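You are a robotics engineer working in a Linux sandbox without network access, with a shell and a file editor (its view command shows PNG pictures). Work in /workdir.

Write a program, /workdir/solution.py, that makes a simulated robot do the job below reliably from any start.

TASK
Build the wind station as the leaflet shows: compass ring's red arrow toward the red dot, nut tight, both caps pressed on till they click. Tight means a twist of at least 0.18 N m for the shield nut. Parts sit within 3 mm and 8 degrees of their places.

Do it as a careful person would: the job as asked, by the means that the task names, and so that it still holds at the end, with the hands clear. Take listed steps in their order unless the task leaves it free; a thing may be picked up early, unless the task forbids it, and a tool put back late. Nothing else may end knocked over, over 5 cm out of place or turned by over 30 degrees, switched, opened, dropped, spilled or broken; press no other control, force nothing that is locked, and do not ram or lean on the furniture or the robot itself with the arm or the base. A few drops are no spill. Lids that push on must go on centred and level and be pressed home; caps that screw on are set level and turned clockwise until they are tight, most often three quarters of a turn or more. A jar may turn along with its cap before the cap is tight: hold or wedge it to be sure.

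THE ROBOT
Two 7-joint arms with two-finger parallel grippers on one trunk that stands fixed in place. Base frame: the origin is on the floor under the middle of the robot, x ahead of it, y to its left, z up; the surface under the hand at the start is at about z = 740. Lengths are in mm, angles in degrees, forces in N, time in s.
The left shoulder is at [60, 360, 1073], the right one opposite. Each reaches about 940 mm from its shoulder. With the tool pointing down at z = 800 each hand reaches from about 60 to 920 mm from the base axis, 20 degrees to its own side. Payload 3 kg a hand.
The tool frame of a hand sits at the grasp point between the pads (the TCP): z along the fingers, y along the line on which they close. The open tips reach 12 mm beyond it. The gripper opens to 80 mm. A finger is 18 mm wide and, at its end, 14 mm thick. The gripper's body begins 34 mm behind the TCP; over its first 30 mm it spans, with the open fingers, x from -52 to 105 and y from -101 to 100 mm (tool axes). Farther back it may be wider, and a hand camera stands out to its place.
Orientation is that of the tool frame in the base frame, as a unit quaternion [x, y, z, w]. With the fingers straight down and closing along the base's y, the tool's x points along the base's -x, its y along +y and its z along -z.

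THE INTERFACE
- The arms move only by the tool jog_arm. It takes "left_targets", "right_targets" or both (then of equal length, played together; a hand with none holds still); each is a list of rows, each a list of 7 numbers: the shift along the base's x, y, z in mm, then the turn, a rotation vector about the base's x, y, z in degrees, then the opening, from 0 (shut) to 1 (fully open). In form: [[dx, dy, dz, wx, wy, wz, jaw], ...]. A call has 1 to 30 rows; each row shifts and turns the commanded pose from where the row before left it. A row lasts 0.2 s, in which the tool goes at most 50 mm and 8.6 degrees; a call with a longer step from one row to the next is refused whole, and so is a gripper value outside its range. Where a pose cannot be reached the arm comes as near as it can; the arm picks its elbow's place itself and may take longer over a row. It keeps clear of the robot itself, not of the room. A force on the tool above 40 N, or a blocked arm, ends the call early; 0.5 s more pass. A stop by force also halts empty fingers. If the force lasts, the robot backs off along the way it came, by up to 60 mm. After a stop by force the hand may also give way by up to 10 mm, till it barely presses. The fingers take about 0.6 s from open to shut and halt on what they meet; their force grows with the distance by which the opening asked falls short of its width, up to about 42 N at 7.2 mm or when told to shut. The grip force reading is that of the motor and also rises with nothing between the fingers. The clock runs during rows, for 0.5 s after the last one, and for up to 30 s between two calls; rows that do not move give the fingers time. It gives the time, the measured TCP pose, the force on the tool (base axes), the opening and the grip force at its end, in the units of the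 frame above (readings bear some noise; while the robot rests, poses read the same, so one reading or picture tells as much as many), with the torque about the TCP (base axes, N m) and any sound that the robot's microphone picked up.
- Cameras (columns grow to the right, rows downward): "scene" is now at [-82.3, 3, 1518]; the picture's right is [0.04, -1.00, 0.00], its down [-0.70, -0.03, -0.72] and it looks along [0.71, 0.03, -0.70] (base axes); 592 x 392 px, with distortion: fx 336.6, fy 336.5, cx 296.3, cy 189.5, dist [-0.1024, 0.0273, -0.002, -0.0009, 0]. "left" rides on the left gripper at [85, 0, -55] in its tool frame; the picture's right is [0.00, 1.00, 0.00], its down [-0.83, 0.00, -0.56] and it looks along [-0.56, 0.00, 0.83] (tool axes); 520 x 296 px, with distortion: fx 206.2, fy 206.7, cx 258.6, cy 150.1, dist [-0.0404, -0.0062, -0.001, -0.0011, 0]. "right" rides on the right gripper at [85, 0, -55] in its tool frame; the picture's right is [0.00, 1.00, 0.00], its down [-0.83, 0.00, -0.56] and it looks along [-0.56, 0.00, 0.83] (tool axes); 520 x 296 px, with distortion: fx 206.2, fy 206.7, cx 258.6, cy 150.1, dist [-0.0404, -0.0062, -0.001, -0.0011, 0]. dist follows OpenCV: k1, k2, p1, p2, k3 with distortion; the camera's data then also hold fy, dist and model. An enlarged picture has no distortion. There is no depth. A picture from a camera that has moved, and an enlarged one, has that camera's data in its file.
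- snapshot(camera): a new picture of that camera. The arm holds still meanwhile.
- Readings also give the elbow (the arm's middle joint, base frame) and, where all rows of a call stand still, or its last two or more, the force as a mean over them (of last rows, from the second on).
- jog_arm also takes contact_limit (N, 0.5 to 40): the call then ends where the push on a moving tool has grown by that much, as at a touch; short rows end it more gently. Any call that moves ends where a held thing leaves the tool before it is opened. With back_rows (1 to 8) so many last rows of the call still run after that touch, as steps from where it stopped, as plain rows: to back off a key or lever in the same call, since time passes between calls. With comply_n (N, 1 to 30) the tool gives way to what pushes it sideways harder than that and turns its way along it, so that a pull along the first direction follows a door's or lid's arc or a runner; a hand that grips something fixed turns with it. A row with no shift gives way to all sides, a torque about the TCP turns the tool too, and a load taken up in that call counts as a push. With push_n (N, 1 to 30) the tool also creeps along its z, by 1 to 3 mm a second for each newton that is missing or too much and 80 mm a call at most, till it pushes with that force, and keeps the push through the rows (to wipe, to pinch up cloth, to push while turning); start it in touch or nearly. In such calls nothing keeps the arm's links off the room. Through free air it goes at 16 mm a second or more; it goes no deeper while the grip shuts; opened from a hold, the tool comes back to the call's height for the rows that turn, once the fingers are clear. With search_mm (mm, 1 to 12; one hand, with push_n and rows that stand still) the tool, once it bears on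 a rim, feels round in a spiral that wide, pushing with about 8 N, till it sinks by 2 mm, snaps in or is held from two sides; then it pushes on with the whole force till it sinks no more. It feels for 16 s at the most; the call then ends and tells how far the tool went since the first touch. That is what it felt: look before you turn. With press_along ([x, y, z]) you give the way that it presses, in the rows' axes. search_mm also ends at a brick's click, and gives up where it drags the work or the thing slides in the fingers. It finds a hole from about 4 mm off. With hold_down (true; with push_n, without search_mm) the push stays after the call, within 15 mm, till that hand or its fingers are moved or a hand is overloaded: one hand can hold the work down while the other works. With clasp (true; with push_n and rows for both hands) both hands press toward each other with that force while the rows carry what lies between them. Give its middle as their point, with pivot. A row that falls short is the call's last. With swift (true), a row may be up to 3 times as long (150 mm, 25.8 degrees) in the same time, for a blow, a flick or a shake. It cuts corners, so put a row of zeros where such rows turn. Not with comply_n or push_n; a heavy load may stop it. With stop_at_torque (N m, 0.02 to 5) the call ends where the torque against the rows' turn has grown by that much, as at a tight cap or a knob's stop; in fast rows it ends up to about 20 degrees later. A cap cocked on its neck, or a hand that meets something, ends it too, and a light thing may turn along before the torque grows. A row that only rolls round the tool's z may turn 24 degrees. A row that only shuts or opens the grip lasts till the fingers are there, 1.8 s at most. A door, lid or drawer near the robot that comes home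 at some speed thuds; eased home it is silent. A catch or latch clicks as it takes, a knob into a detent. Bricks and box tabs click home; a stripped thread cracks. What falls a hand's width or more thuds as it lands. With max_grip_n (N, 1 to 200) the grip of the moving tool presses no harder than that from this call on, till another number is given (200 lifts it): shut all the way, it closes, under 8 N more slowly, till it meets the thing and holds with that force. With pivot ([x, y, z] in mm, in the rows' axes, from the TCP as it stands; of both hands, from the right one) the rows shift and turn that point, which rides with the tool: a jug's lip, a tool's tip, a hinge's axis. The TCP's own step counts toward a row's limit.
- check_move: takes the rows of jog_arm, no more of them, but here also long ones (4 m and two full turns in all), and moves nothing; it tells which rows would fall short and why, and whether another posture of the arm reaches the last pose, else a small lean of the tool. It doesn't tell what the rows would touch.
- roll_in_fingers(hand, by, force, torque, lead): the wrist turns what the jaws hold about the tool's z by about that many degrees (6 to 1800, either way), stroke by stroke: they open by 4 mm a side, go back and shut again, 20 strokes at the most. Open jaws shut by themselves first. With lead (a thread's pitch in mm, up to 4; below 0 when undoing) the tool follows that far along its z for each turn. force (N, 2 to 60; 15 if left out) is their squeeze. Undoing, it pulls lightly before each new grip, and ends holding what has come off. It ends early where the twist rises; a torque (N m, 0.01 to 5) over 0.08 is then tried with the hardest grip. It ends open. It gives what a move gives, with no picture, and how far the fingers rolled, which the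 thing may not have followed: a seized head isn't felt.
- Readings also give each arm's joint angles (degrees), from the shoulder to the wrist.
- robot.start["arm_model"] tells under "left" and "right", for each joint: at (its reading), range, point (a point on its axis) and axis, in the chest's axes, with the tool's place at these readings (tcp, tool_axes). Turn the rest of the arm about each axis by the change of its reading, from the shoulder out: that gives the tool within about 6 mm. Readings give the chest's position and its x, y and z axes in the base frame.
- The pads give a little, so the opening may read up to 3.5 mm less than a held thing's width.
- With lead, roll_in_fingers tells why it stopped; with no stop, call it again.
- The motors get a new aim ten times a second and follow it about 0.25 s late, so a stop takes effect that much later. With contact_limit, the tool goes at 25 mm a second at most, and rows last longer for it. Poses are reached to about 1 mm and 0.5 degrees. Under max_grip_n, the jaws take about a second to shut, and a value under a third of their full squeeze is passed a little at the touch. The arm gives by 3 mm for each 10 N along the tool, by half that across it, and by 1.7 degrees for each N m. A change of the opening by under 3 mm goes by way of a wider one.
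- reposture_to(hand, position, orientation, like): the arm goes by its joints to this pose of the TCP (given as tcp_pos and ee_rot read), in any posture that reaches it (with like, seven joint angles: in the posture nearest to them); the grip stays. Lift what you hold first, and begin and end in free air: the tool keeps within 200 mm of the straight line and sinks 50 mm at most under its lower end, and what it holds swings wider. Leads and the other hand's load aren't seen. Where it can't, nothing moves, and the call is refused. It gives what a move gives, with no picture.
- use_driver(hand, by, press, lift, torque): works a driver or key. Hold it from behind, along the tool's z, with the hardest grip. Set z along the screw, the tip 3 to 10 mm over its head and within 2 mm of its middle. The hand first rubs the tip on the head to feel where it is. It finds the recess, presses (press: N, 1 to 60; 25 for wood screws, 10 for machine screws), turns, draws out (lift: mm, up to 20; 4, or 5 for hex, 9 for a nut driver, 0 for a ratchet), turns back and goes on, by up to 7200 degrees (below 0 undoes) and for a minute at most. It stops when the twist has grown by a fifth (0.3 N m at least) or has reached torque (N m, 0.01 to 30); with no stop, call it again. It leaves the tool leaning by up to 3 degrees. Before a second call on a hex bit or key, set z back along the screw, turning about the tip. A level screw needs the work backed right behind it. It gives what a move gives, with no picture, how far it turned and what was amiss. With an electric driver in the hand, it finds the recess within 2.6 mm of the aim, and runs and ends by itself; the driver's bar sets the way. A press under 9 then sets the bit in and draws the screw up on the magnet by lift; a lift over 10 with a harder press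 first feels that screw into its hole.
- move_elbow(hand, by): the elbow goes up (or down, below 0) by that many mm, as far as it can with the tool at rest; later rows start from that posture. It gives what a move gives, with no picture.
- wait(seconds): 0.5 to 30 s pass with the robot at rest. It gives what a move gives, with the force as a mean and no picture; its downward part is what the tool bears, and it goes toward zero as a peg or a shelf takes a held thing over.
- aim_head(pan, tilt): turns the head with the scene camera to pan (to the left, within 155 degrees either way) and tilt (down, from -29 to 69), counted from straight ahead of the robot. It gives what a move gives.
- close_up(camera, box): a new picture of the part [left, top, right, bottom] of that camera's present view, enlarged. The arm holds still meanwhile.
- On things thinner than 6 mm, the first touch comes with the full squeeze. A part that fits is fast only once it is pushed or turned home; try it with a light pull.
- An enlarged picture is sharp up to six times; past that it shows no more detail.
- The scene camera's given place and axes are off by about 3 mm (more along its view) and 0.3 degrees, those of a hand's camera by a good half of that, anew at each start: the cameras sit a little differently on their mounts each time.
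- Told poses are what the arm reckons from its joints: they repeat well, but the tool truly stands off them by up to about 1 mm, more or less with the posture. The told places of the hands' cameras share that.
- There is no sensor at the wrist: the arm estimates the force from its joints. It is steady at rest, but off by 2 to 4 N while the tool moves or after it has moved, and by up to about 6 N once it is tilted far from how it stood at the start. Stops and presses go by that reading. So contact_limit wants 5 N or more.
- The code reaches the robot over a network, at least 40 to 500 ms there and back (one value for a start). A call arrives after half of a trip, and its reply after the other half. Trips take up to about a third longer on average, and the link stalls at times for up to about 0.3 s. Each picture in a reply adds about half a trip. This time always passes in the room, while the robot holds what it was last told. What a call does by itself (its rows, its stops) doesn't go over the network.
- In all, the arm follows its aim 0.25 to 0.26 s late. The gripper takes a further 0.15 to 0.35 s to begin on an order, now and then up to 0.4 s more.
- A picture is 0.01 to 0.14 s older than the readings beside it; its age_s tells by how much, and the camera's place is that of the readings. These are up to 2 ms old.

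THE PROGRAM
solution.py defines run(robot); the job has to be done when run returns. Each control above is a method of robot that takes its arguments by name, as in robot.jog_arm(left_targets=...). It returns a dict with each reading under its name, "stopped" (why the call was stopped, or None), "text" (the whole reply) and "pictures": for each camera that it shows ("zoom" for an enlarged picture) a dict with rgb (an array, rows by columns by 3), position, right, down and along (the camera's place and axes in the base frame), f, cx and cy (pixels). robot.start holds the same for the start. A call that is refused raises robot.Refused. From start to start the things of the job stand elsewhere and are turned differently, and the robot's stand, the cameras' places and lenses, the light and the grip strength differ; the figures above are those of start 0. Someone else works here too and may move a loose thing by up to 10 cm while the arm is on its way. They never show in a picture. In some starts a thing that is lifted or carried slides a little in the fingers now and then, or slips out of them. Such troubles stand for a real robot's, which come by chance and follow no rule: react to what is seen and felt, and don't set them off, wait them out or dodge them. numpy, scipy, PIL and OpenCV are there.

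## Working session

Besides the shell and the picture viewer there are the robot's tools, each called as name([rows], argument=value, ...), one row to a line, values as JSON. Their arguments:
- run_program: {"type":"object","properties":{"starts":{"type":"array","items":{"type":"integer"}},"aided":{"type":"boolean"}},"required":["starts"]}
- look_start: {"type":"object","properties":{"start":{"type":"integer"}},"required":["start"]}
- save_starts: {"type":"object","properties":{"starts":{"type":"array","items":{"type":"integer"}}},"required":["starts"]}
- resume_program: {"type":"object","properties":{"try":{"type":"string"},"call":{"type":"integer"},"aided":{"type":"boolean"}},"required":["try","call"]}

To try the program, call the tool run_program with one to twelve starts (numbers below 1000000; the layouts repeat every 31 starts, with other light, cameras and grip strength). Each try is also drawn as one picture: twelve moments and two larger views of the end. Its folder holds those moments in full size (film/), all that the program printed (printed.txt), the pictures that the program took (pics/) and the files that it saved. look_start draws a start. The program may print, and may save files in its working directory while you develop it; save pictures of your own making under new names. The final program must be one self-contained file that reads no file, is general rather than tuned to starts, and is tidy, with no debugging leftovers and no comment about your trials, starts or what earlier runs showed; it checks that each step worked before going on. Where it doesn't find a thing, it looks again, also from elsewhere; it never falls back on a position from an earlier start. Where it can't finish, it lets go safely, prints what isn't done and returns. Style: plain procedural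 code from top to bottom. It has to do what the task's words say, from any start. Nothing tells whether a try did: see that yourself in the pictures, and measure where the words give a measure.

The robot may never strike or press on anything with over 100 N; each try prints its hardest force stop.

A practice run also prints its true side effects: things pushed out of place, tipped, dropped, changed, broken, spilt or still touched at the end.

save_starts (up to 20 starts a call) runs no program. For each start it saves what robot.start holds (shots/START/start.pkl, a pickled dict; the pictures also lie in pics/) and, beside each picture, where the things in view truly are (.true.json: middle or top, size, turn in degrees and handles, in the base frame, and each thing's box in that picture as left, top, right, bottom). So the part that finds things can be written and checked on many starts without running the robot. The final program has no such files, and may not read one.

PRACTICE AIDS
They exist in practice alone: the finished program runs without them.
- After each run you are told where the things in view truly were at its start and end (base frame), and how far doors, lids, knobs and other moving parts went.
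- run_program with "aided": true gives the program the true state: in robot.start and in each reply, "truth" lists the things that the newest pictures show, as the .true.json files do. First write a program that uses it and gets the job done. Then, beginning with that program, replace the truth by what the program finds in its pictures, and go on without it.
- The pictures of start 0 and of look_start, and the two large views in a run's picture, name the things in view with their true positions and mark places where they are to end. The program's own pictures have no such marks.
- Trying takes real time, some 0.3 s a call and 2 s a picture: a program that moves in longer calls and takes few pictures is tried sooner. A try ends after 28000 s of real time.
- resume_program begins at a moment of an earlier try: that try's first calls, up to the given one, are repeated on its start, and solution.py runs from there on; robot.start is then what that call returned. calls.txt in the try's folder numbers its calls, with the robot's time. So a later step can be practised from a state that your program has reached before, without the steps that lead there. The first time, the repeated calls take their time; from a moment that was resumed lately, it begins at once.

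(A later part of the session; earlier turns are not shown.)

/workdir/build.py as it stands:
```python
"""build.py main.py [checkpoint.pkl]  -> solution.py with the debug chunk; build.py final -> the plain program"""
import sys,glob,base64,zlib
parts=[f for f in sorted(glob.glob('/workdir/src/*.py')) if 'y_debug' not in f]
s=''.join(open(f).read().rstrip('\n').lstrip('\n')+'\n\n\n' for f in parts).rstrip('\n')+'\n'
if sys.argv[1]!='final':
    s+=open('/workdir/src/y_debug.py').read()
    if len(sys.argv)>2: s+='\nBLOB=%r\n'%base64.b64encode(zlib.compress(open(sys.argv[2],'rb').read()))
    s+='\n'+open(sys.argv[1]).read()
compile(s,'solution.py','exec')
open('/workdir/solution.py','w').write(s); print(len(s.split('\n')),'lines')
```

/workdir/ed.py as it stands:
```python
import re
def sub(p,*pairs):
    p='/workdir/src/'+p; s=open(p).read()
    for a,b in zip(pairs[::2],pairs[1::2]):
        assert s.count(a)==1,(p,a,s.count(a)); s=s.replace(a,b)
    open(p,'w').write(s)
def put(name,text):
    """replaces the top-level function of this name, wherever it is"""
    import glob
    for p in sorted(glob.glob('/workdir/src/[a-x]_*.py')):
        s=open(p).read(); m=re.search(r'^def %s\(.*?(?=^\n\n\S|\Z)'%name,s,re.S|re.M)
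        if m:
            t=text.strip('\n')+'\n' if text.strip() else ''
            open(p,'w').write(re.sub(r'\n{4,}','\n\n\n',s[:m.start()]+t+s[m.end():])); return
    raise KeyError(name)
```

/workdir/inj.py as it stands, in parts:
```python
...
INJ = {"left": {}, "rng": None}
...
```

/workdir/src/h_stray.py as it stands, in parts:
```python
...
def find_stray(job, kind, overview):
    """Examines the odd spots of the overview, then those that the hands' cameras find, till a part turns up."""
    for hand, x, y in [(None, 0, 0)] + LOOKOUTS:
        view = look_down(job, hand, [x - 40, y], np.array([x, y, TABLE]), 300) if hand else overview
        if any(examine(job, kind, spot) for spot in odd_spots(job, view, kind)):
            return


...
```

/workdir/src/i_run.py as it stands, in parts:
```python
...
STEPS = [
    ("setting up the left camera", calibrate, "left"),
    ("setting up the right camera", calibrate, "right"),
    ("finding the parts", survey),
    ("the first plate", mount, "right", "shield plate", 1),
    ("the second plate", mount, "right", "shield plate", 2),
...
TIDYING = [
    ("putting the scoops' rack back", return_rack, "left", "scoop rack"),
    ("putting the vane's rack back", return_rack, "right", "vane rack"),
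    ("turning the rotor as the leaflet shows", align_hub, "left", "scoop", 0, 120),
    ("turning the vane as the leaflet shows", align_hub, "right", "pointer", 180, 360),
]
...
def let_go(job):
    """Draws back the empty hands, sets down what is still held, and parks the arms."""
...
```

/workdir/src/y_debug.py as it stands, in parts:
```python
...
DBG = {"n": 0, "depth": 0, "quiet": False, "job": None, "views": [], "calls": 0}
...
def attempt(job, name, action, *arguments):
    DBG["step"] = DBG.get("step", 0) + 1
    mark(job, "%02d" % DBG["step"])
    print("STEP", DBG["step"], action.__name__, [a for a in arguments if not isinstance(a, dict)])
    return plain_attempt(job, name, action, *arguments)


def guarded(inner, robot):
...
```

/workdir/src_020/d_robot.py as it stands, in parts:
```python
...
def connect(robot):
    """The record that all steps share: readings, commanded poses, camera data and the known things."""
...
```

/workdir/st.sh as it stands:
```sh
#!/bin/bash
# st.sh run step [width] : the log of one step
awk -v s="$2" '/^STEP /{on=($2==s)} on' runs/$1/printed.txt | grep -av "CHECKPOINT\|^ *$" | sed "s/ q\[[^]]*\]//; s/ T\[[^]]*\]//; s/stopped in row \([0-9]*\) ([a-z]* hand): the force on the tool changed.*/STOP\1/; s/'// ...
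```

resume_program(try="020_start63", call=320, aided=true)

```text
start 63: the program ran to its end; ended at 810 s after 39 calls; force stops 0; side effects: none; picture: runs/024_start63/film.png
truly, at the start (base frame, mm): spindle bearing middle [596.0, 71.0, 753.0], turned -85.0 degrees; spindle bearing middle [600.0, 21.0, 753.0], turned -85.0 degrees; rotor hub middle [613.0, 168.0, 752.0], turned -85.0 degrees; wind scoop middle [665.0, 311.0, 775.0], turned 83.0 degrees; wind scoop middle [740.0, 302.0, 775.0], turned 83.0 degrees; wind scoop middle [814.0, 292.0, 775.0], turned 83.0 degrees; compass ring middle [629.0, -180.0, 745.0], turned -53.0 degrees; vane hub middle [773.0, -390.0, 752.0], turned -59.0 degrees; vane tail middle [928.0, -333.0, 785.0], turned -59.0 degrees; vane pointer middle [870.0, -353.0, 768.0], turned -59.0 degrees; shield plate middle [731.0, 72.0, 751.0], turned -84.0 degrees; shield plate middle [731.0, -24.0, 751.0], turned -81.0 degrees; shield plate middle [736.0, -115.0, 751.0], turned -90.0 degrees; shield roof middle [690.0, -293.0, 751.0], turned -91.0 degrees; spindle cap middle [604.0, -28.0, 758.0], turned -85.0 degrees; spindle cap middle [609.0, -78.0, 758.0], turned -85.0 degrees
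truly, at the end (base frame, mm): spindle bearing middle [829.0, 103.0, 809.0], turned -72.0 degrees; spindle bearing middle [829.0, -167.0, 809.0], turned -130.0 degrees; rotor hub middle [827.0, 99.0, 825.0], turned -126.0 degrees; wind scoop middle [665.0, 311.0, 775.0], turned 83.0 degrees; wind scoop middle [740.0, 302.0, 775.0], turned 83.0 degrees; wind scoop middle [873.0, 156.0, 759.0], turned -60.0 degrees; compass ring middle [829.0, -167.0, 783.0], turned 90.0 degrees; vane hub middle [830.0, -167.0, 825.0], turned 15.0 degrees; vane tail middle [928.0, -333.0, 785.0], turned -59.0 degrees; vane pointer middle [870.0, -353.0, 768.0], turned -59.0 degrees; shield plate middle [829.0, -32.0, 812.0], turned -98.0 degrees; shield plate middle [830.0, -32.0, 794.0], turned -81.0 degrees; shield plate middle [830.0, -32.0, 776.0], turned -90.0 degrees; shield roof middle [829.0, -32.0, 830.0], turned -76.0 degrees; spindle cap middle [830.0, 103.0, 846.0], turned -70.0 degrees; spindle cap middle [829.0, -167.0, 846.0], turned -40.0 degrees
0.04, 0.39, -0.05] w80.1 g0 q[28, 46, -7, 87, -2, 14, -168] {'seconds': 0.5} 
CHECKPOINT end clock 810.0














































































































































































































































































































































































































































































































































































































































































































































































































































































































































































































































































































































































































































































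













































































































































































































































































































































































































































































































































































































































































































































































































































































































































































































































































































 TROUBLES [(17, 'INJ'), ('CRASH', 'TypeError("\'NoneType\' object is not iterable")')] step 17
```

```bash
cd /workdir; ./st.sh 024_start63 17 170 | sed -n '/LIFT/,$p' | grep -av "^[0-9.]* [lr] \[.* g0  *$\| 0.00 \[" | cut -c1-130 | head -60
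```

```text
(no output)
```

```bash
cd /workdir && grep -a -A30 Traceback runs/024_start63/printed.txt | grep -av "^ *$" | tail -14 | cut -c1-160
```

```text
                      ~~~~~~~^^^^^^^^^^^
  File "solution.py", line 2114, in resumed
    attempt(job, *step)
    ~~~~~~~^^^^^^^^^^^^
  File "solution.py", line 2064, in attempt
    return plain_attempt(job, name, action, *arguments)
  File "solution.py", line 1857, in attempt
    survey(job)
    ~~~~~~^^^^^
  File "solution.py", line 1727, in survey
    job["things"] += find_stray(job, kind, view)
TypeError: 'NoneType' object is not iterable
  810.0 l wai [809.5, 56.8, 910.0] F[1.5, -0.6, -0.2] T[0.04, 0.39, -0.05] w80.1 g0 q[28, 46, -7, 87, -2, 14, -168] {'seconds': 0.5} 
CHECKPOINT end clock 810.0
```

```bash
cd /workdir && python3 - <<'EOF'
from ed import *
sub('h_stray.py','''job["things"] += find_stray(job, kind, view)''','find_stray(job, kind, view)')
EOF
(cat inj.py; cat <<'EOF'
def whole(robot):
    global TRIES
    TRIES = 4
    rng = np.random.default_rng(int(abs(robot.start["left_tcp_pos"][0] * 10 + robot.start["pictures"]["scene"]["f"] * 1000)))
    steps = [rng.choice(g) for g in ([4, 5, 6, 7, 8, 8], [10, 11, 12], [13, 14, 15, 16], [17, 18, 19], [20, 21])]
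    INJ.update(left={int(s): 1 for s in steps}, rng=rng, least=2, tumble=0.5)
    job = connect(robot)
    for step in STEPS + TIDYING:
        if not attempt(job, *step):
            DBG["troubles"].append("GAVE UP")
            if DBG["step"] < 15:
                break
            attempt(job, "clear", let_go); attempt(job, "look", survey); DBG["step"] -= 2
            for t in job["things"]: t["doubted"] = False
            if DBG["step"] in (17, 18):
                break
    let_go(job)
def run(robot):
    guarded(whole, robot)
EOF
) > e5.py; python3 build.py e5.py
```

```text
2133 lines
```

run_program(starts=[93,94,95,96,97,98,99,100,101,102,103,104], aided=true)

```text
start 93: the program ran to its end; ended at 1878 s after 695 calls; force stops 0; side effects: none; picture: runs/025_start93/film.png
truly, at the start (base frame, mm): spindle bearing middle [636.0, 63.0, 753.0], turned -98.0 degrees; spindle bearing middle [629.0, 14.0, 753.0], turned -98.0 degrees; rotor hub middle [624.0, 155.0, 752.0], turned -76.0 degrees; wind scoop middle [709.0, 313.0, 775.0], turned 102.0 degrees; wind scoop middle [782.0, 328.0, 775.0], turned 102.0 degrees; wind scoop middle [855.0, 344.0, 775.0], turned 102.0 degrees; compass ring middle [627.0, -185.0, 745.0], turned -45.0 degrees; vane hub middle [658.0, -304.0, 752.0], turned -79.0 degrees; vane tail middle [962.0, -305.0, 785.0], turned -106.0 degrees; vane pointer middle [907.0, -277.0, 768.0], turned -106.0 degrees; shield plate middle [717.0, 106.0, 751.0], turned -82.0 degrees; shield plate middle [731.0, -36.0, 751.0], turned -78.0 degrees; shield plate middle [730.0, -131.0, 751.0], turned -103.0 degrees; shield roof middle [824.0, -305.0, 751.0], turned -104.0 degrees; spindle cap middle [621.0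, -35.0, 758.0], turned -98.0 degrees; spindle cap middle [614.0, -85.0, 758.0], turned -98.0 degrees
truly, at the end (base frame, mm): spindle bearing middle [830.0, 102.0, 809.0], turned -95.0 degrees; spindle bearing middle [829.0, -168.0, 809.0], turned -135.0 degrees; rotor hub middle [834.0, 104.0, 825.0], turned 28.0 degrees; wind scoop middle [883.0, 123.0, 836.0], turned 28.0 degrees; wind scoop middle [786.0, 138.0, 836.0], turned 148.0 degrees; wind scoop middle [821.0, 46.0, 836.0], turned -92.0 degrees; compass ring middle [830.0, -168.0, 783.0], turned 90.0 degrees; vane hub middle [830.0, -168.0, 825.0], turned -90.0 degrees; vane tail middle [830.0, -226.0, 846.0], turned -90.0 degrees; vane pointer middle [830.0, -121.0, 829.0], turned 90.0 degrees; shield plate middle [830.0, -33.0, 812.0], turned -97.0 degrees; shield plate middle [830.0, -33.0, 794.0], turned -79.0 degrees; shield plate middle [830.0, -33.0, 776.0], turned -103.0 degrees; shield roof middle [830.0, -33.0, 830.0], turned -87.0 degrees; spindle cap middle [830.0, 102.0, 846.0], turned -84.0 degrees; spindle cap middle [829.0, -168.0, 846.0], turned -19.0 degrees
 -11, 11, 145, 2, 45, -130] {'seconds': 0.5} 
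CHECKPOINT end clock 1877.7




























































































































































































































































































































































































































































































































































































































































































































































































































































































































































































































































































































































































































































































































































































































































































































































































































































































































































































































































































































































































































































































































































































































































































































































































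 TROUBLES [(7, 'INJ'), (10, 'INJ'), (13, 'the rotor hub is not where it was'), (15, 'INJ'), (19, 'INJ'), (21, 'INJ')] step 25

start 94: the program ran to its end; ended at 2349 s after 922 calls; force stops 0; side effects: none; picture: runs/025_start94/film.png
truly, at the start (base frame, mm): spindle bearing middle [596.0, 71.0, 753.0], turned -85.0 degrees; spindle bearing middle [600.0, 21.0, 753.0], turned -85.0 degrees; rotor hub middle [613.0, 167.0, 752.0], turned -85.0 degrees; wind scoop middle [665.0, 311.0, 775.0], turned 83.0 degrees; wind scoop middle [740.0, 302.0, 775.0], turned 83.0 degrees; wind scoop middle [814.0, 292.0, 775.0], turned 83.0 degrees; compass ring middle [629.0, -180.0, 745.0], turned -53.0 degrees; vane hub middle [772.0, -390.0, 752.0], turned -59.0 degrees; vane tail middle [928.0, -333.0, 785.0], turned -59.0 degrees; vane pointer middle [870.0, -354.0, 768.0], turned -59.0 degrees; shield plate middle [731.0, 72.0, 751.0], turned -84.0 degrees; shield plate middle [731.0, -25.0, 751.0], turned -81.0 degrees; shield plate middle [736.0, -115.0, 751.0], turned -90.0 degrees; shield roof middle [690.0, -293.0, 751.0], turned -91.0 degrees; spindle cap middle [604.0, -28.0, 758.0], turned -85.0 degrees; spindle cap middle [609.0, -78.0, 758.0], turned -85.0 degrees
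truly, at the end (base frame, mm): spindle bearing middle [831.0, 102.0, 809.0], turned -69.0 degrees; spindle bearing middle [827.0, -168.0, 809.0], turned -130.0 degrees; rotor hub middle [827.0, 105.0, 825.0], turned 148.0 degrees; wind scoop middle [884.0, 123.0, 836.0], turned 28.0 degrees; wind scoop middle [786.0, 137.0, 836.0], turned 148.0 degrees; wind scoop middle [823.0, 46.0, 836.0], turned -92.0 degrees; compass ring middle [827.0, -168.0, 783.0], turned 89.0 degrees; vane hub middle [827.0, -167.0, 825.0], turned 90.0 degrees; vane tail middle [854.0, -245.0, 744.0], turned -157.0 degrees; vane pointer middle [828.0, -121.0, 829.0], turned 90.0 degrees; shield plate middle [829.0, -33.0, 812.0], turned -100.0 degrees; shield plate middle [829.0, -33.0, 794.0], turned -82.0 degrees; shield plate middle [829.0, -33.0, 776.0], turned -89.0 degrees; shield roof middle [829.0, -33.0, 830.0], turned -77.0 degrees; spindle cap middle [831.0, 102.0, 846.0], turned -81.0 degrees; spindle cap middle [827.0, -168.0, 846.0], turned -41.0 degrees






















































































































































































































































































































































































































































































































































































































































































































































































































































































































































































































































































































































































































































































































































































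

































































































































































































































































































































































































































































































































































































































































































































































 TROUBLES [(4, 'INJ'), (10, 'INJ'), (16, 'INJ'), (17, 'INJ'), (20, 'INJ'), (20, 'the tail lies where no hand can grip it'), (20, 'the tail lies where no hand can grip it'), (20, 'the tail lies where no hand can grip it'), 'GAVE UP', (22, 'the scoop rack is not where it was'), (22, 'the scoop rack is not where it was'), (22, 'the scoop rack is not where it was'), (22, 'the scoop rack is not where it was'), 'GAVE UP'] step 25

start 95: the program ran to its end; ended at 1720 s after 741 calls; force stops 0; side effects: none; picture: runs/025_start95/film.png
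truly, at the start (base frame, mm): spindle bearing middle [622.0, 71.0, 753.0], turned -84.0 degrees; spindle bearing middle [628.0, 21.0, 753.0], turned -84.0 degrees; rotor hub middle [673.0, 156.0, 752.0], turned -75.0 degrees; wind scoop middle [637.0, 278.0, 775.0], turned 105.0 degrees; wind scoop middle [709.0, 298.0, 775.0], turned 105.0 degrees; wind scoop middle [781.0, 318.0, 775.0], turned 105.0 degrees; compass ring middle [638.0, -157.0, 745.0], turned -82.0 degrees; vane hub middle [619.0, -336.0, 752.0], turned -120.0 degrees; vane tail middle [962.0, -385.0, 785.0], turned -93.0 degrees; vane pointer middle [903.0, -370.0, 768.0], turned -93.0 degrees; shield plate middle [725.0, 48.0, 751.0], turned -92.0 degrees; shield plate middle [730.0, -40.0, 751.0], turned -95.0 degrees; shield plate middle [733.0, -175.0, 751.0], turned -85.0 degrees; shield roof middle [807.0, -294.0, 751.0], turned -89.0 degrees; spindle cap middle [633.0, -29.0, 758.0], turned -84.0 degrees; spindle cap middle [638.0, -79.0, 758.0], turned -84.0 degrees
truly, at the end (base frame, mm): spindle bearing middle [830.0, 102.0, 809.0], turned -86.0 degrees; spindle bearing middle [828.0, -168.0, 809.0], turned -129.0 degrees; rotor hub middle [829.0, 97.0, 825.0], turned -92.0 degrees; wind scoop middle [883.0, 123.0, 836.0], turned 28.0 degrees; wind scoop middle [821.0, 45.0, 836.0], turned -92.0 degrees; wind scoop middle [785.0, 137.0, 836.0], turned 148.0 degrees; compass ring middle [829.0, -168.0, 783.0], turned 90.0 degrees; vane hub middle [829.0, -168.0, 825.0], turned 90.0 degrees; vane tail middle [962.0, -384.0, 785.0], turned -93.0 degrees; vane pointer middle [828.0, -121.0, 828.0], turned 90.0 degrees; shield plate middle [829.0, -33.0, 812.0], turned -102.0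 degrees; shield plate middle [829.0, -33.0, 794.0], turned -96.0 degrees; shield plate middle [829.0, -33.0, 776.0], turned -86.0 degrees; shield roof middle [829.0, -33.0, 830.0], turned -70.0 degrees; spindle cap middle [830.0, 102.0, 846.0], turned -69.0 degrees; spindle cap middle [829.0, -168.0, 846.0], turned -84.0 degrees




















































































































































































































































































































































































































































































































































































































































































































































































































































































































































































































































































































































































































































































































































































































































































































































































































































































































































































































































































































































































































































































































































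













 TROUBLES [(6, 'INJ'), (12, 'INJ'), (12, 'the bearing is not where it was'), (13, 'INJ'), (18, 'INJ'), (18, 'a move of the right hand was stopped in row 2 (right hand): the held thing left the tool; '), (20, 'the tail lies where no hand can grip it'), (20, 'the tail lies where no hand can grip it'), (20, 'the tail lies where no hand can grip it'), (20, 'the tail lies where no hand can grip it'), 'GAVE UP'] step 25

start 96: the program ran to its end; ended at 2191 s after 974 calls; force stops 0; side effects: none; picture: runs/025_start96/film.png
truly, at the start (base frame, mm): spindle bearing middle [638.0, 56.0, 753.0], turned -92.0 degrees; spindle bearing middle [637.0, 6.0, 753.0], turned -92.0 degrees; rotor hub middle [640.0, 133.0, 752.0], turned -101.0 degrees; wind scoop middle [760.0, 320.0, 775.0], turned 93.0 degrees; wind scoop middle [835.0, 324.0, 775.0], turned 93.0 degrees; wind scoop middle [910.0, 328.0, 775.0], turned 93.0 degrees; compass ring middle [616.0, -183.0, 745.0], turned -54.0 degrees; vane hub middle [645.0, -332.0, 752.0], turned -74.0 degrees; vane tail middle [900.0, -297.0, 785.0], turned -101.0 degrees; vane pointer middle [843.0, -274.0, 768.0], turned -101.0 degrees; shield plate middle [725.0, 48.0, 751.0], turned -89.0 degrees; shield plate middle [722.0, -41.0, 751.0], turned -89.0 degrees; shield plate middle [735.0, -193.0, 751.0], turned -86.0 degrees; shield roof middle [730.0, -299.0, 751.0], turned -89.0 degrees; spindle cap middle [635.0, -44.0, 758.0], turned -92.0 degrees; spindle cap middle [633.0, -94.0, 758.0], turned -92.0 degrees
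truly, at the end (base frame, mm): spindle bearing middle [830.0, 103.0, 809.0], turned -71.0 degrees; spindle bearing middle [829.0, -167.0, 809.0], turned -128.0 degrees; rotor hub middle [834.0, 105.0, 825.0], turned 28.0 degrees; wind scoop middle [883.0, 124.0, 836.0], turned 28.0 degrees; wind scoop middle [785.0, 138.0, 836.0], turned 148.0 degrees; wind scoop middle [821.0, 46.0, 836.0], turned -92.0 degrees; compass ring middle [829.0, -167.0, 783.0], turned 90.0 degrees; vane hub middle [829.0, -167.0, 825.0], turned -90.0 degrees; vane tail middle [829.0, -226.0, 846.0], turned -90.0 degrees; vane pointer middle [830.0, -121.0, 829.0], turned 90.0 degrees; shield plate middle [829.0, -32.0, 812.0], turned -86.0 degrees; shield plate middle [829.0, -32.0, 794.0], turned -90.0 degrees; shield plate middle [829.0, -32.0, 776.0], turned -87.0 degrees; shield roof middle [829.0, -32.0, 830.0], turned -71.0 degrees; spindle cap middle [830.0, 103.0, 846.0], turned -77.0 degrees; spindle cap middle [829.0, -167.0, 846.0], turned -77.0 degrees
























































































































































































































































































































































































































































































































































































































































































































































































































































































































































































































































































































































































































































































































































































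













































































































































































































































































































































































































































































































































































































































































































































































































































































 TROUBLES [(6, 'the shield plate is not where it was'), (8, 'INJ'), (10, 'INJ'), (13, 'INJ'), (13, 'the fingers do not get round the rotor hub'), (17, 'INJ'), (17, 'the fingers missed the scoop'), (17, 'a move of the left hand was stopped in row 10 (left hand): the held thing left the tool; t'), (20, 'INJ')] step 25

start 97: the program ran to its end; ended at 1549 s after 706 calls; force stops 0; side effects: none; picture: runs/025_start97/film.png
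truly, at the start (base frame, mm): spindle bearing middle [628.0, 37.0, 753.0], turned -94.0 degrees; spindle bearing middle [625.0, -13.0, 753.0], turned -94.0 degrees; rotor hub middle [728.0, 159.0, 752.0], turned -104.0 degrees; wind scoop middle [721.0, 298.0, 775.0], turned 80.0 degrees; wind scoop middle [795.0, 285.0, 775.0], turned 80.0 degrees; wind scoop middle [869.0, 271.0, 775.0], turned 80.0 degrees; compass ring middle [643.0, -198.0, 745.0], turned -52.0 degrees; vane hub middle [578.0, -220.0, 752.0], turned -88.0 degrees; vane tail middle [924.0, -387.0, 785.0], turned -79.0 degrees; vane pointer middle [862.0, -386.0, 768.0], turned -79.0 degrees; shield plate middle [710.0, 50.0, 751.0], turned -92.0 degrees; shield plate middle [734.0, -47.0, 751.0], turned -91.0 degrees; shield plate middle [725.0, -125.0, 751.0], turned -90.0 degrees; shield roof middle [732.0, -300.0, 751.0], turned -68.0 degrees; spindle cap middle [622.0, -63.0, 758.0], turned -94.0 degrees; spindle cap middle [619.0, -113.0, 758.0], turned -94.0 degrees
truly, at the end (base frame, mm): spindle bearing middle [831.0, 103.0, 809.0], turned -86.0 degrees; spindle bearing middle [830.0, -168.0, 809.0], turned -121.0 degrees; rotor hub middle [827.0, 105.0, 825.0], turned 148.0 degrees; wind scoop middle [884.0, 123.0, 836.0], turned 28.0 degrees; wind scoop middle [823.0, 46.0, 836.0], turned -92.0 degrees; wind scoop middle [786.0, 137.0, 836.0], turned 148.0 degrees; compass ring middle [830.0, -168.0, 783.0], turned 90.0 degrees; vane hub middle [830.0, -168.0, 825.0], turned -91.0 degrees; vane tail middle [829.0, -226.0, 846.0], turned -91.0 degrees; vane pointer middle [831.0, -121.0, 829.0], turned 89.0 degrees; shield plate middle [831.0, -33.0, 812.0], turned -107.0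 degrees; shield plate middle [831.0, -33.0, 794.0], turned -94.0 degrees; shield plate middle [831.0, -33.0, 776.0], turned -91.0 degrees; shield roof middle [831.0, -33.0, 830.0], turned -54.0 degrees; spindle cap middle [831.0, 102.0, 846.0], turned -79.0 degrees; spindle cap middle [830.0, -168.0, 846.0], turned -74.0 degrees
 0.1] T[-0.17, 0.34, 0.05] w45.8 g0 q[-53, -13, 34, 145, 10, 46, -136] {'seconds': 0.5} 
CHECKPOINT end clock 1548.6































































































































































































































































































































































































































































































































































































































































































































































































































































































































































































































































































































































































































































































































































































































































































































































































































































































































































































































































































































































































































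




























































































































































































































































































































































 TROUBLES [(5, 'INJ'), (11, 'INJ'), (15, 'INJ'), (19, 'INJ'), (21, 'INJ')] step 25

start 98: the program ran to its end; ended at 2432 s after 897 calls; force stops 0; side effects: none; picture: runs/025_start98/film.png
truly, at the start (base frame, mm): spindle bearing middle [602.0, 63.0, 753.0], turned -87.0 degrees; spindle bearing middle [605.0, 13.0, 753.0], turned -87.0 degrees; rotor hub middle [634.0, 148.0, 752.0], turned -108.0 degrees; wind scoop middle [755.0, 371.0, 775.0], turned 61.0 degrees; wind scoop middle [820.0, 334.0, 775.0], turned 61.0 degrees; wind scoop middle [886.0, 298.0, 775.0], turned 61.0 degrees; compass ring middle [634.0, -175.0, 745.0], turned -58.0 degrees; vane hub middle [647.0, -318.0, 752.0], turned -73.0 degrees; vane tail middle [923.0, -357.0, 785.0], turned -53.0 degrees; vane pointer middle [868.0, -383.0, 768.0], turned -53.0 degrees; shield plate middle [725.0, 113.0, 751.0], turned -85.0 degrees; shield plate middle [716.0, -13.0, 751.0], turned -109.0 degrees; shield plate middle [727.0, -158.0, 751.0], turned -89.0 degrees; shield roof middle [759.0, -272.0, 751.0], turned -65.0 degrees; spindle cap middle [607.0, -37.0, 758.0], turned -87.0 degrees; spindle cap middle [609.0, -87.0, 758.0], turned -87.0 degrees
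truly, at the end (base frame, mm): spindle bearing middle [828.0, 104.0, 809.0], turned -64.0 degrees; spindle bearing middle [829.0, -166.0, 809.0], turned -126.0 degrees; rotor hub middle [832.0, 106.0, 825.0], turned 29.0 degrees; wind scoop middle [881.0, 125.0, 836.0], turned 29.0 degrees; wind scoop middle [783.0, 138.0, 836.0], turned 149.0 degrees; wind scoop middle [821.0, 47.0, 836.0], turned -91.0 degrees; compass ring middle [829.0, -166.0, 783.0], turned 90.0 degrees; vane hub middle [829.0, -166.0, 825.0], turned -91.0 degrees; vane tail middle [829.0, -225.0, 846.0], turned -91.0 degrees; vane pointer middle [830.0, -120.0, 829.0], turned 89.0 degrees; shield plate middle [828.0, -31.0, 812.0], turned -106.0 degrees; shield plate middle [829.0, -31.0, 794.0], turned -98.0 degrees; shield plate middle [829.0, -31.0, 776.0], turned -93.0 degrees; shield roof middle [828.0, -31.0, 830.0], turned -51.0 degrees; spindle cap middle [828.0, 104.0, 846.0], turned -73.0 degrees; spindle cap middle [829.0, -166.0, 846.0], turned -35.0 degrees
 end clock 2432.3





































































































































































































































































































































































































































































































































































































































































































































































































































































































































































































































































































































































































































































































































































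






















































































































































































































































































































































































































































































































































































































































































































































































































































































































































































































 TROUBLES [(5, 'the shield plate is not where it was'), (5, 'INJ'), (6, 'the fingers do not get round the shield plate'), (10, 'INJ'), (15, 'INJ'), (17, 'INJ'), (20, 'INJ')] step 25

start 99: the program ran to its end; ended at 1733 s after 728 calls; force stops 0; side effects: none; picture: runs/025_start99/film.png
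truly, at the start (base frame, mm): spindle bearing middle [628.0, 76.0, 753.0], turned -87.0 degrees; spindle bearing middle [630.0, 26.0, 753.0], turned -87.0 degrees; rotor hub middle [709.0, 172.0, 752.0], turned -91.0 degrees; wind scoop middle [683.0, 363.0, 775.0], turned 56.0 degrees; wind scoop middle [745.0, 320.0, 775.0], turned 56.0 degrees; wind scoop middle [806.0, 278.0, 775.0], turned 56.0 degrees; compass ring middle [647.0, -209.0, 745.0], turned -85.0 degrees; vane hub middle [601.0, -323.0, 752.0], turned -60.0 degrees; vane tail middle [916.0, -288.0, 785.0], turned -80.0 degrees; vane pointer middle [855.0, -286.0, 768.0], turned -80.0 degrees; shield plate middle [713.0, 69.0, 751.0], turned -82.0 degrees; shield plate middle [710.0, -46.0, 751.0], turned -87.0 degrees; shield plate middle [724.0, -148.0, 751.0], turned -86.0 degrees; shield roof middle [757.0, -258.0, 751.0], turned -88.0 degrees; spindle cap middle [633.0, -24.0, 758.0], turned -87.0 degrees; spindle cap middle [635.0, -73.0, 758.0], turned -87.0 degrees
truly, at the end (base frame, mm): spindle bearing middle [829.0, 103.0, 809.0], turned -80.0 degrees; spindle bearing middle [829.0, -167.0, 809.0], turned -123.0 degrees; rotor hub middle [833.0, 105.0, 825.0], turned 29.0 degrees; wind scoop middle [882.0, 125.0, 836.0], turned 30.0 degrees; wind scoop middle [784.0, 137.0, 836.0], turned 150.0 degrees; wind scoop middle [822.0, 46.0, 836.0], turned -90.0 degrees; compass ring middle [829.0, -167.0, 783.0], turned 90.0 degrees; vane hub middle [829.0, -167.0, 825.0], turned -91.0 degrees; vane tail middle [829.0, -226.0, 846.0], turned -91.0 degrees; vane pointer middle [830.0, -121.0, 829.0], turned 89.0 degrees; shield plate middle [829.0, -32.0, 812.0], turned -97.0 degrees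; shield plate middle [829.0, -32.0, 794.0], turned -88.0 degrees; shield plate middle [829.0, -32.0, 776.0], turned -87.0 degrees; shield roof middle [829.0, -32.0, 830.0], turned -70.0 degrees; spindle cap middle [829.0, 103.0, 846.0], turned -72.0 degrees; spindle cap middle [829.0, -167.0, 846.0], turned 15.0 degrees
-10, 1, 145, 0, 45, -129] {'seconds': 0.5} 
CHECKPOINT end clock 1733.0





















































































































































































































































































































































































































































































































































































































































































































































































































































































































































































































































































































































































































































































































































































































































































































































































































































































































































































































































































































































































































































































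






































































































































































































































































































 TROUBLES [(5, 'the shield plate is not where it was'), (7, 'INJ'), (10, 'INJ'), (15, 'INJ'), (18, 'INJ'), (21, 'INJ')] step 25

start 100: the program ran to its end; ended at 2419 s after 962 calls; force stops 0; side effects: none; picture: runs/025_start100/film.png
truly, at the start (base frame, mm): spindle bearing middle [645.0, 46.0, 753.0], turned -96.0 degrees; spindle bearing middle [640.0, -4.0, 753.0], turned -96.0 degrees; rotor hub middle [666.0, 172.0, 752.0], turned -94.0 degrees; wind scoop middle [793.0, 305.0, 775.0], turned 118.0 degrees; wind scoop middle [859.0, 340.0, 775.0], turned 118.0 degrees; wind scoop middle [926.0, 375.0, 775.0], turned 118.0 degrees; compass ring middle [628.0, -197.0, 745.0], turned -66.0 degrees; vane hub middle [622.0, -286.0, 752.0], turned -59.0 degrees; vane tail middle [895.0, -319.0, 785.0], turned -92.0 degrees; vane pointer middle [836.0, -305.0, 768.0], turned -92.0 degrees; shield plate middle [727.0, 91.0, 751.0], turned -96.0 degrees; shield plate middle [728.0, -20.0, 751.0], turned -93.0 degrees; shield plate middle [721.0, -163.0, 751.0], turned -94.0 degrees; shield roof middle [746.0, -285.0, 751.0], turned -90.0 degrees; spindle cap middle [635.0, -54.0, 758.0], turned -96.0 degrees; spindle cap middle [630.0, -103.0, 758.0], turned -96.0 degrees
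truly, at the end (base frame, mm): spindle bearing middle [830.0, 102.0, 809.0], turned -70.0 degrees; spindle bearing middle [829.0, -167.0, 809.0], turned -51.0 degrees; rotor hub middle [835.0, 104.0, 825.0], turned 27.0 degrees; wind scoop middle [878.0, 18.0, 767.0], turned 160.0 degrees; wind scoop middle [786.0, 138.0, 835.0], turned 147.0 degrees; wind scoop middle [821.0, 46.0, 835.0], turned -92.0 degrees; compass ring middle [830.0, -167.0, 783.0], turned 90.0 degrees; vane hub middle [830.0, -168.0, 825.0], turned -90.0 degrees; vane tail middle [667.0, 30.0, 755.0], turned -159.0 degrees; vane pointer middle [829.0, -121.0, 828.0], turned 90.0 degrees; shield plate middle [830.0, -33.0, 812.0], turned -117.0 degrees; shield plate middle [830.0, -33.0, 794.0], turned -93.0 degrees; shield plate middle [830.0, -33.0, 776.0], turned -94.0 degrees; shield roof middle [830.0, -32.0, 830.0], turned -76.0 degrees; spindle cap middle [830.0, 102.0, 846.0], turned -81.0 degrees; spindle cap middle [829.0, -168.0, 846.0], turned -51.0 degrees

























































































































































































































































































































































































































































































































































































































































































































































































































































































































































































































































































































































































































































































































































































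




















































































































































































































































































 TROUBLES [(6, 'INJ'), (6, 'a move of the right hand was stopped in row 5 (right hand): the held thing left the tool; '), (12, 'INJ'), (12, 'the fingers do not get round the bearing'), (12, 'a move of the left hand was stopped in row 7 (left hand): the arm was blocked; the command'), (14, 'INJ'), (14, 'a move of the left hand was stopped in row 22 (left hand): the held thing left the tool; t'), (14, 'a move of the left hand was stopped in row 17 (left hand): the held thing left the tool; t'), (19, 'INJ'), (19, 'the scoop lies where no hand can grip it'), (19, 'the scoop lies where no hand can grip it'), (19, 'the scoop lies where no hand can grip it'), 'GAVE UP', (20, 'INJ'), (20, 'the tail is not where it was'), (20, 'the tail is not where it was'), (20, 'the tail does not lie as it was set down'), 'GAVE UP', (24, 'the rotor hub does not stay where it is turned')] step 25

start 101: the program ran to its end; ended at 1657 s after 739 calls; force stops 0; side effects: none; picture: runs/025_start101/film.png
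truly, at the start (base frame, mm): spindle bearing middle [621.0, 38.0, 753.0], turned -86.0 degrees; spindle bearing middle [624.0, -12.0, 753.0], turned -86.0 degrees; rotor hub middle [631.0, 122.0, 752.0], turned -99.0 degrees; wind scoop middle [771.0, 312.0, 775.0], turned 102.0 degrees; wind scoop middle [844.0, 328.0, 775.0], turned 102.0 degrees; wind scoop middle [918.0, 344.0, 775.0], turned 102.0 degrees; compass ring middle [622.0, -198.0, 745.0], turned -39.0 degrees; vane hub middle [623.0, -300.0, 752.0], turned -99.0 degrees; vane tail middle [867.0, -387.0, 785.0], turned -67.0 degrees; vane pointer middle [808.0, -400.0, 768.0], turned -67.0 degrees; shield plate middle [732.0, 102.0, 751.0], turned -79.0 degrees; shield plate middle [717.0, -28.0, 751.0], turned -110.0 degrees; shield plate middle [708.0, -128.0, 751.0], turned -92.0 degrees; shield roof middle [724.0, -253.0, 751.0], turned -101.0 degrees; spindle cap middle [627.0, -62.0, 758.0], turned -86.0 degrees; spindle cap middle [630.0, -112.0, 758.0], turned -86.0 degrees
truly, at the end (base frame, mm): spindle bearing middle [830.0, 103.0, 809.0], turned -77.0 degrees; spindle bearing middle [830.0, -167.0, 809.0], turned -36.0 degrees; rotor hub middle [835.0, 105.0, 825.0], turned 28.0 degrees; wind scoop middle [883.0, 124.0, 836.0], turned 28.0 degrees; wind scoop middle [786.0, 138.0, 836.0], turned 148.0 degrees; wind scoop middle [823.0, 46.0, 836.0], turned -92.0 degrees; compass ring middle [830.0, -167.0, 783.0], turned 90.0 degrees; vane hub middle [830.0, -167.0, 825.0], turned -91.0 degrees; vane tail middle [829.0, -226.0, 846.0], turned -91.0 degrees; vane pointer middle [831.0, -121.0, 829.0], turned 89.0 degrees; shield plate middle [831.0, -32.0, 812.0], turned -94.0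 degrees; shield plate middle [830.0, -32.0, 794.0], turned -110.0 degrees; shield plate middle [830.0, -32.0, 776.0], turned -92.0 degrees; shield roof middle [831.0, -32.0, 830.0], turned -86.0 degrees; spindle cap middle [831.0, 103.0, 846.0], turned -72.0 degrees; spindle cap middle [830.0, -167.0, 846.0], turned -178.0 degrees
 0.7] T[-0.15, -0.13, -0.2] w46.1 g0 q[-28, -11, 10, 145, 3, 45, -131] {'seconds': 0.5} 
CHECKPOINT end clock 1657.2





























































































































































































































































































































































































































































































































































































































































































































































































































































































































































































































































































































































































































































































































































































































































































































































































































































































































































































































































































































































































































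






























































































































































































































































































































































 TROUBLES [(8, 'INJ'), (12, 'INJ'), (15, 'INJ'), (19, 'INJ'), (20, 'INJ')] step 25

start 102: the program ran to its end; ended at 1394 s after 540 calls; force stops 2, the hardest at 40 N; side effects: none; picture: runs/025_start102/film.png
truly, at the start (base frame, mm): spindle bearing middle [650.0, 52.0, 753.0], turned -98.0 degrees; spindle bearing middle [643.0, 2.0, 753.0], turned -98.0 degrees; rotor hub middle [638.0, 138.0, 752.0], turned -96.0 degrees; wind scoop middle [642.0, 301.0, 775.0], turned 101.0 degrees; wind scoop middle [715.0, 315.0, 775.0], turned 101.0 degrees; wind scoop middle [789.0, 330.0, 775.0], turned 101.0 degrees; compass ring middle [615.0, -193.0, 745.0], turned -58.0 degrees; vane hub middle [643.0, -285.0, 752.0], turned -126.0 degrees; vane tail middle [906.0, -284.0, 785.0], turned -58.0 degrees; vane pointer middle [848.0, -305.0, 768.0], turned -58.0 degrees; shield plate middle [727.0, 60.0, 751.0], turned -100.0 degrees; shield plate middle [727.0, -28.0, 751.0], turned -97.0 degrees; shield plate middle [723.0, -111.0, 751.0], turned -89.0 degrees; shield roof middle [751.0, -285.0, 751.0], turned -87.0 degrees; spindle cap middle [636.0, -47.0, 758.0], turned -98.0 degrees; spindle cap middle [630.0, -97.0, 758.0], turned -98.0 degrees
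truly, at the end (base frame, mm): spindle bearing middle [650.0, 52.0, 753.0], turned -98.0 degrees; spindle bearing middle [643.0, 2.0, 753.0], turned -98.0 degrees; rotor hub middle [638.0, 138.0, 752.0], turned -96.0 degrees; wind scoop middle [642.0, 301.0, 775.0], turned 101.0 degrees; wind scoop middle [715.0, 315.0, 775.0], turned 101.0 degrees; wind scoop middle [789.0, 330.0, 775.0], turned 101.0 degrees; compass ring middle [720.0, -80.0, 745.0], turned -136.0 degrees; vane hub middle [643.0, -285.0, 752.0], turned -126.0 degrees; vane tail middle [906.0, -284.0, 785.0], turned -58.0 degrees; vane pointer middle [848.0, -305.0, 768.0], turned -58.0 degrees; shield plate middle [832.0, -31.0, 812.0], turned -116.0 degrees; shield plate middle [832.0, -31.0, 794.0], turned -97.0 degrees; shield plate middle [832.0, -31.0, 776.0], turned -89.0 degrees; shield roof middle [832.0, -31.0, 830.0], turned -73.0 degrees; spindle cap middle [636.0, -47.0, 758.0], turned -98.0 degrees; spindle cap middle [630.0, -97.0, 758.0], turned -98.0 degrees























































































































































































































































































































































































































































































































































































































































































































































































































































































































































































































































































































































































































































































































































































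










































































































































































































































































































































































































































































































































































































































































































































































































































































































































 TROUBLES [(8, 'INJ'), (10, 'INJ'), (10, 'the fingers missed the compass ring'), (10, 'a move of the left hand was stopped in row 2 (left hand): the force on the tool changed by'), (10, 'the compass ring does not lie as it was set down'), 'GAVE UP'] step 10

start 103: the program ran to its end; ended at 3191 s after 1379 calls; force stops 1, the hardest at 40 N; side effects: wind cap0 on the floor; picture: runs/025_start103/film.png
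truly, at the start (base frame, mm): spindle bearing middle [646.0, 78.0, 753.0], turned -100.0 degrees; spindle bearing middle [636.0, 29.0, 753.0], turned -100.0 degrees; rotor hub middle [738.0, 189.0, 752.0], turned -98.0 degrees; wind scoop middle [714.0, 324.0, 775.0], turned 100.0 degrees; wind scoop middle [788.0, 337.0, 775.0], turned 100.0 degrees; wind scoop middle [862.0, 349.0, 775.0], turned 100.0 degrees; compass ring middle [614.0, -169.0, 745.0], turned -43.0 degrees; vane hub middle [653.0, -311.0, 752.0], turned -73.0 degrees; vane tail middle [883.0, -327.0, 785.0], turned -89.0 degrees; vane pointer middle [822.0, -316.0, 768.0], turned -90.0 degrees; shield plate middle [726.0, 108.0, 751.0], turned -89.0 degrees; shield plate middle [722.0, -46.0, 751.0], turned -87.0 degrees; shield plate middle [717.0, -174.0, 751.0], turned -88.0 degrees; shield roof middle [736.0, -284.0, 751.0], turned -78.0 degrees; spindle cap middle [627.0, -20.0, 758.0], turned -100.0 degrees; spindle cap middle [618.0, -69.0, 758.0], turned -100.0 degrees
truly, at the end (base frame, mm): spindle bearing middle [829.0, 102.0, 809.0], turned -91.0 degrees; spindle bearing middle [830.0, -168.0, 809.0], turned -133.0 degrees; rotor hub middle [833.0, 104.0, 825.0], turned 27.0 degrees; wind scoop middle [882.0, 123.0, 836.0], turned 27.0 degrees; wind scoop middle [785.0, 138.0, 836.0], turned 147.0 degrees; wind scoop middle [820.0, 46.0, 836.0], turned -93.0 degrees; compass ring middle [829.0, -168.0, 783.0], turned 90.0 degrees; vane hub middle [829.0, -168.0, 825.0], turned -91.0 degrees; vane tail middle [829.0, -226.0, 846.0], turned -91.0 degrees; vane pointer middle [831.0, -121.0, 829.0], turned 89.0 degrees; shield plate middle [829.0, -33.0, 812.0], turned -108.0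 degrees; shield plate middle [829.0, -33.0, 794.0], turned -88.0 degrees; shield plate middle [829.0, -32.0, 776.0], turned -89.0 degrees; shield roof middle [829.0, -33.0, 830.0], turned -61.0 degrees; spindle cap middle [433.0, 324.0, 8.0], turned 91.0 degrees; spindle cap middle [829.0, -168.0, 846.0], turned -116.0 degrees






















































































































































































































































































































































































































































































































































































































































































































































































































































































































































































































































































































































































































































































































































































































































































































































































































































































































































































































































































































































































































































































































































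



















































 TROUBLES [(6, 'the shield plate is not where it was'), (8, 'INJ'), (8, 'the shield nut does not lie as it was set down'), (11, 'INJ'), (16, 'INJ'), (16, 'no cap is in sight'), (16, 'no cap is in sight'), (16, 'no cap is in sight'), 'GAVE UP', (19, 'INJ'), (19, 'a move of the right hand was stopped in row 6 (right hand): the held thing left the tool; '), (20, 'INJ')] step 25

start 104: the program ran to its end; ended at 1374 s after 556 calls; force stops 0; side effects: wind bearing1 on the floor; picture: runs/025_start104/film.png
truly, at the start (base frame, mm): spindle bearing middle [618.0, 85.0, 753.0], turned -89.0 degrees; spindle bearing middle [619.0, 35.0, 753.0], turned -89.0 degrees; rotor hub middle [671.0, 155.0, 752.0], turned -91.0 degrees; wind scoop middle [675.0, 268.0, 775.0], turned 101.0 degrees; wind scoop middle [749.0, 283.0, 775.0], turned 101.0 degrees; wind scoop middle [822.0, 297.0, 775.0], turned 101.0 degrees; compass ring middle [616.0, -174.0, 745.0], turned -63.0 degrees; vane hub middle [665.0, -280.0, 752.0], turned -75.0 degrees; vane tail middle [843.0, -402.0, 785.0], turned -69.0 degrees; vane pointer middle [783.0, -413.0, 768.0], turned -69.0 degrees; shield plate middle [716.0, 66.0, 751.0], turned -96.0 degrees; shield plate middle [723.0, -23.0, 751.0], turned -87.0 degrees; shield plate middle [727.0, -132.0, 751.0], turned -107.0 degrees; shield roof middle [765.0, -258.0, 751.0], turned -87.0 degrees; spindle cap middle [620.0, -15.0, 758.0], turned -89.0 degrees; spindle cap middle [622.0, -65.0, 758.0], turned -89.0 degrees
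truly, at the end (base frame, mm): spindle bearing middle [830.0, -167.0, 809.0], turned -119.0 degrees; spindle bearing middle [-1187.0, -1468.0, 10.0], turned -144.0 degrees; rotor hub middle [671.0, 155.0, 752.0], turned -91.0 degrees; wind scoop middle [675.0, 268.0, 775.0], turned 101.0 degrees; wind scoop middle [749.0, 283.0, 775.0], turned 101.0 degrees; wind scoop middle [822.0, 297.0, 775.0], turned 101.0 degrees; compass ring middle [830.0, -167.0, 783.0], turned 90.0 degrees; vane hub middle [665.0, -280.0, 752.0], turned -75.0 degrees; vane tail middle [843.0, -402.0, 785.0], turned -69.0 degrees; vane pointer middle [783.0, -413.0, 768.0], turned -69.0 degrees; shield plate middle [830.0, -32.0, 812.0], turned -112.0 degrees; shield plate middle [830.0, -32.0, 794.0], turned -87.0 degrees; shield plate middle [830.0, -32.0, 776.0], turned -107.0 degrees; shield roof middle [830.0, -32.0, 830.0], turned -73.0 degrees; spindle cap middle [620.0, -15.0, 758.0], turned -89.0 degrees; spindle cap middle [622.0, -65.0, 758.0], turned -89.0 degrees















































































































































































































































































































































































































































































































































































































































































































































































































































































































































































































































































































































































































































































































































































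





















































































































































































































































































































































































































































































































































































































































































































































































































































































































































































 TROUBLES [(8, 'INJ'), (11, 'INJ'), (12, 'no bearing is in sight'), (12, 'no bearing is in sight'), (12, 'the bearing lies where no hand can grip it'), (12, 'the bearing lies where no hand can grip it'), 'GAVE UP'] step 12
```

```bash
cd /workdir && ls && ls runs | tail -30 && wc -l src/*.py && cat st.sh lg.sh
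```

```text
build.py
callno.py
d1.py
d10.py
d11.py
d12.py
d13.py
d14.py
d15.py
d16.py
d17.py
d18.py
d19.py
d2.py
d20.py
d21.py
d22.py
d23.py
d24.py
d25.py
d26.py
d27.py
d28.py
d29.py
d3.py
d30.py
d31.py
d32.py
d33.py
d34.py
d4.py
d5.py
d6.py
d7.py
d8.py
d9.py
dev.py
dims.py
dr.py
e.py
e0.py
e1.py
e2.py
e3.py
e4.py
e5.py
ed.py
ex.py
explib.py
inj.py
lg.sh
lint.py
loc.py
located.pkl
mock.py
mont.py
off.py
pics
runs
shots
sits.py
solution.py
src
src_017
src_020
src_pre_stray
st.sh
start0
t1.py
vw.py
x.pkl
xb.pkl
017_start7
017_start8
017_start9
018_start33
018_start36
018_start38
018_start40
018_start42
018_start62
019_start36
020_start63
020_start65
020_start66
020_start69
021_start63
022_start63
023_start63
024_start63
025_start100
025_start101
025_start102
025_start103
025_start104
025_start93
025_start94
025_start95
025_start96
025_start97
025_start98
025_start99
  177 src/a_geom.py
  105 src/b_models.py
  178 src/c_fit.py
  201 src/d_robot.py
  170 src/e_survey.py
  329 src/f_handle.py
  202 src/g_build.py
  357 src/h_stray.py
  142 src/i_run.py
  208 src/y_debug.py
 2069 total
#!/bin/bash
# st.sh run step [width] : the log of one step
awk -v s="$2" '/^STEP /{on=($2==s)} on' runs/$1/printed.txt | grep -av "CHECKPOINT\|^ *$" | sed "s/ q\[[^]]*\]//; s/ T\[[^]]*\]//; s/stopped in row \([0-9]*\) ([a-z]* hand): the force on the tool changed.*/STOP\1/; s/'//g; s/, /,/g; s/^ *//; s/ jog / /; s/contact_limit: /cl/" | cut -c1-${3:-150}
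#!/bin/bash
# lg.sh dir pattern
grep -a "${2:-PLAN\|PART\|SEEN\|FIT\|contact\|push\|>>\|CHECK\|TURN\|DRAG\|GOAL\|Error}" runs/$1/printed.txt | sed "s/ q\[[^]]*\]//; s/ T\[[^]]*\]//; s/stopped in row \([0-9]*\) ([a-z]* hand): the force on the tool changed.*/STOP\1/; s/'//g; s/, /,/g; s/^ *//" | cut -c1-${3:-170}
```

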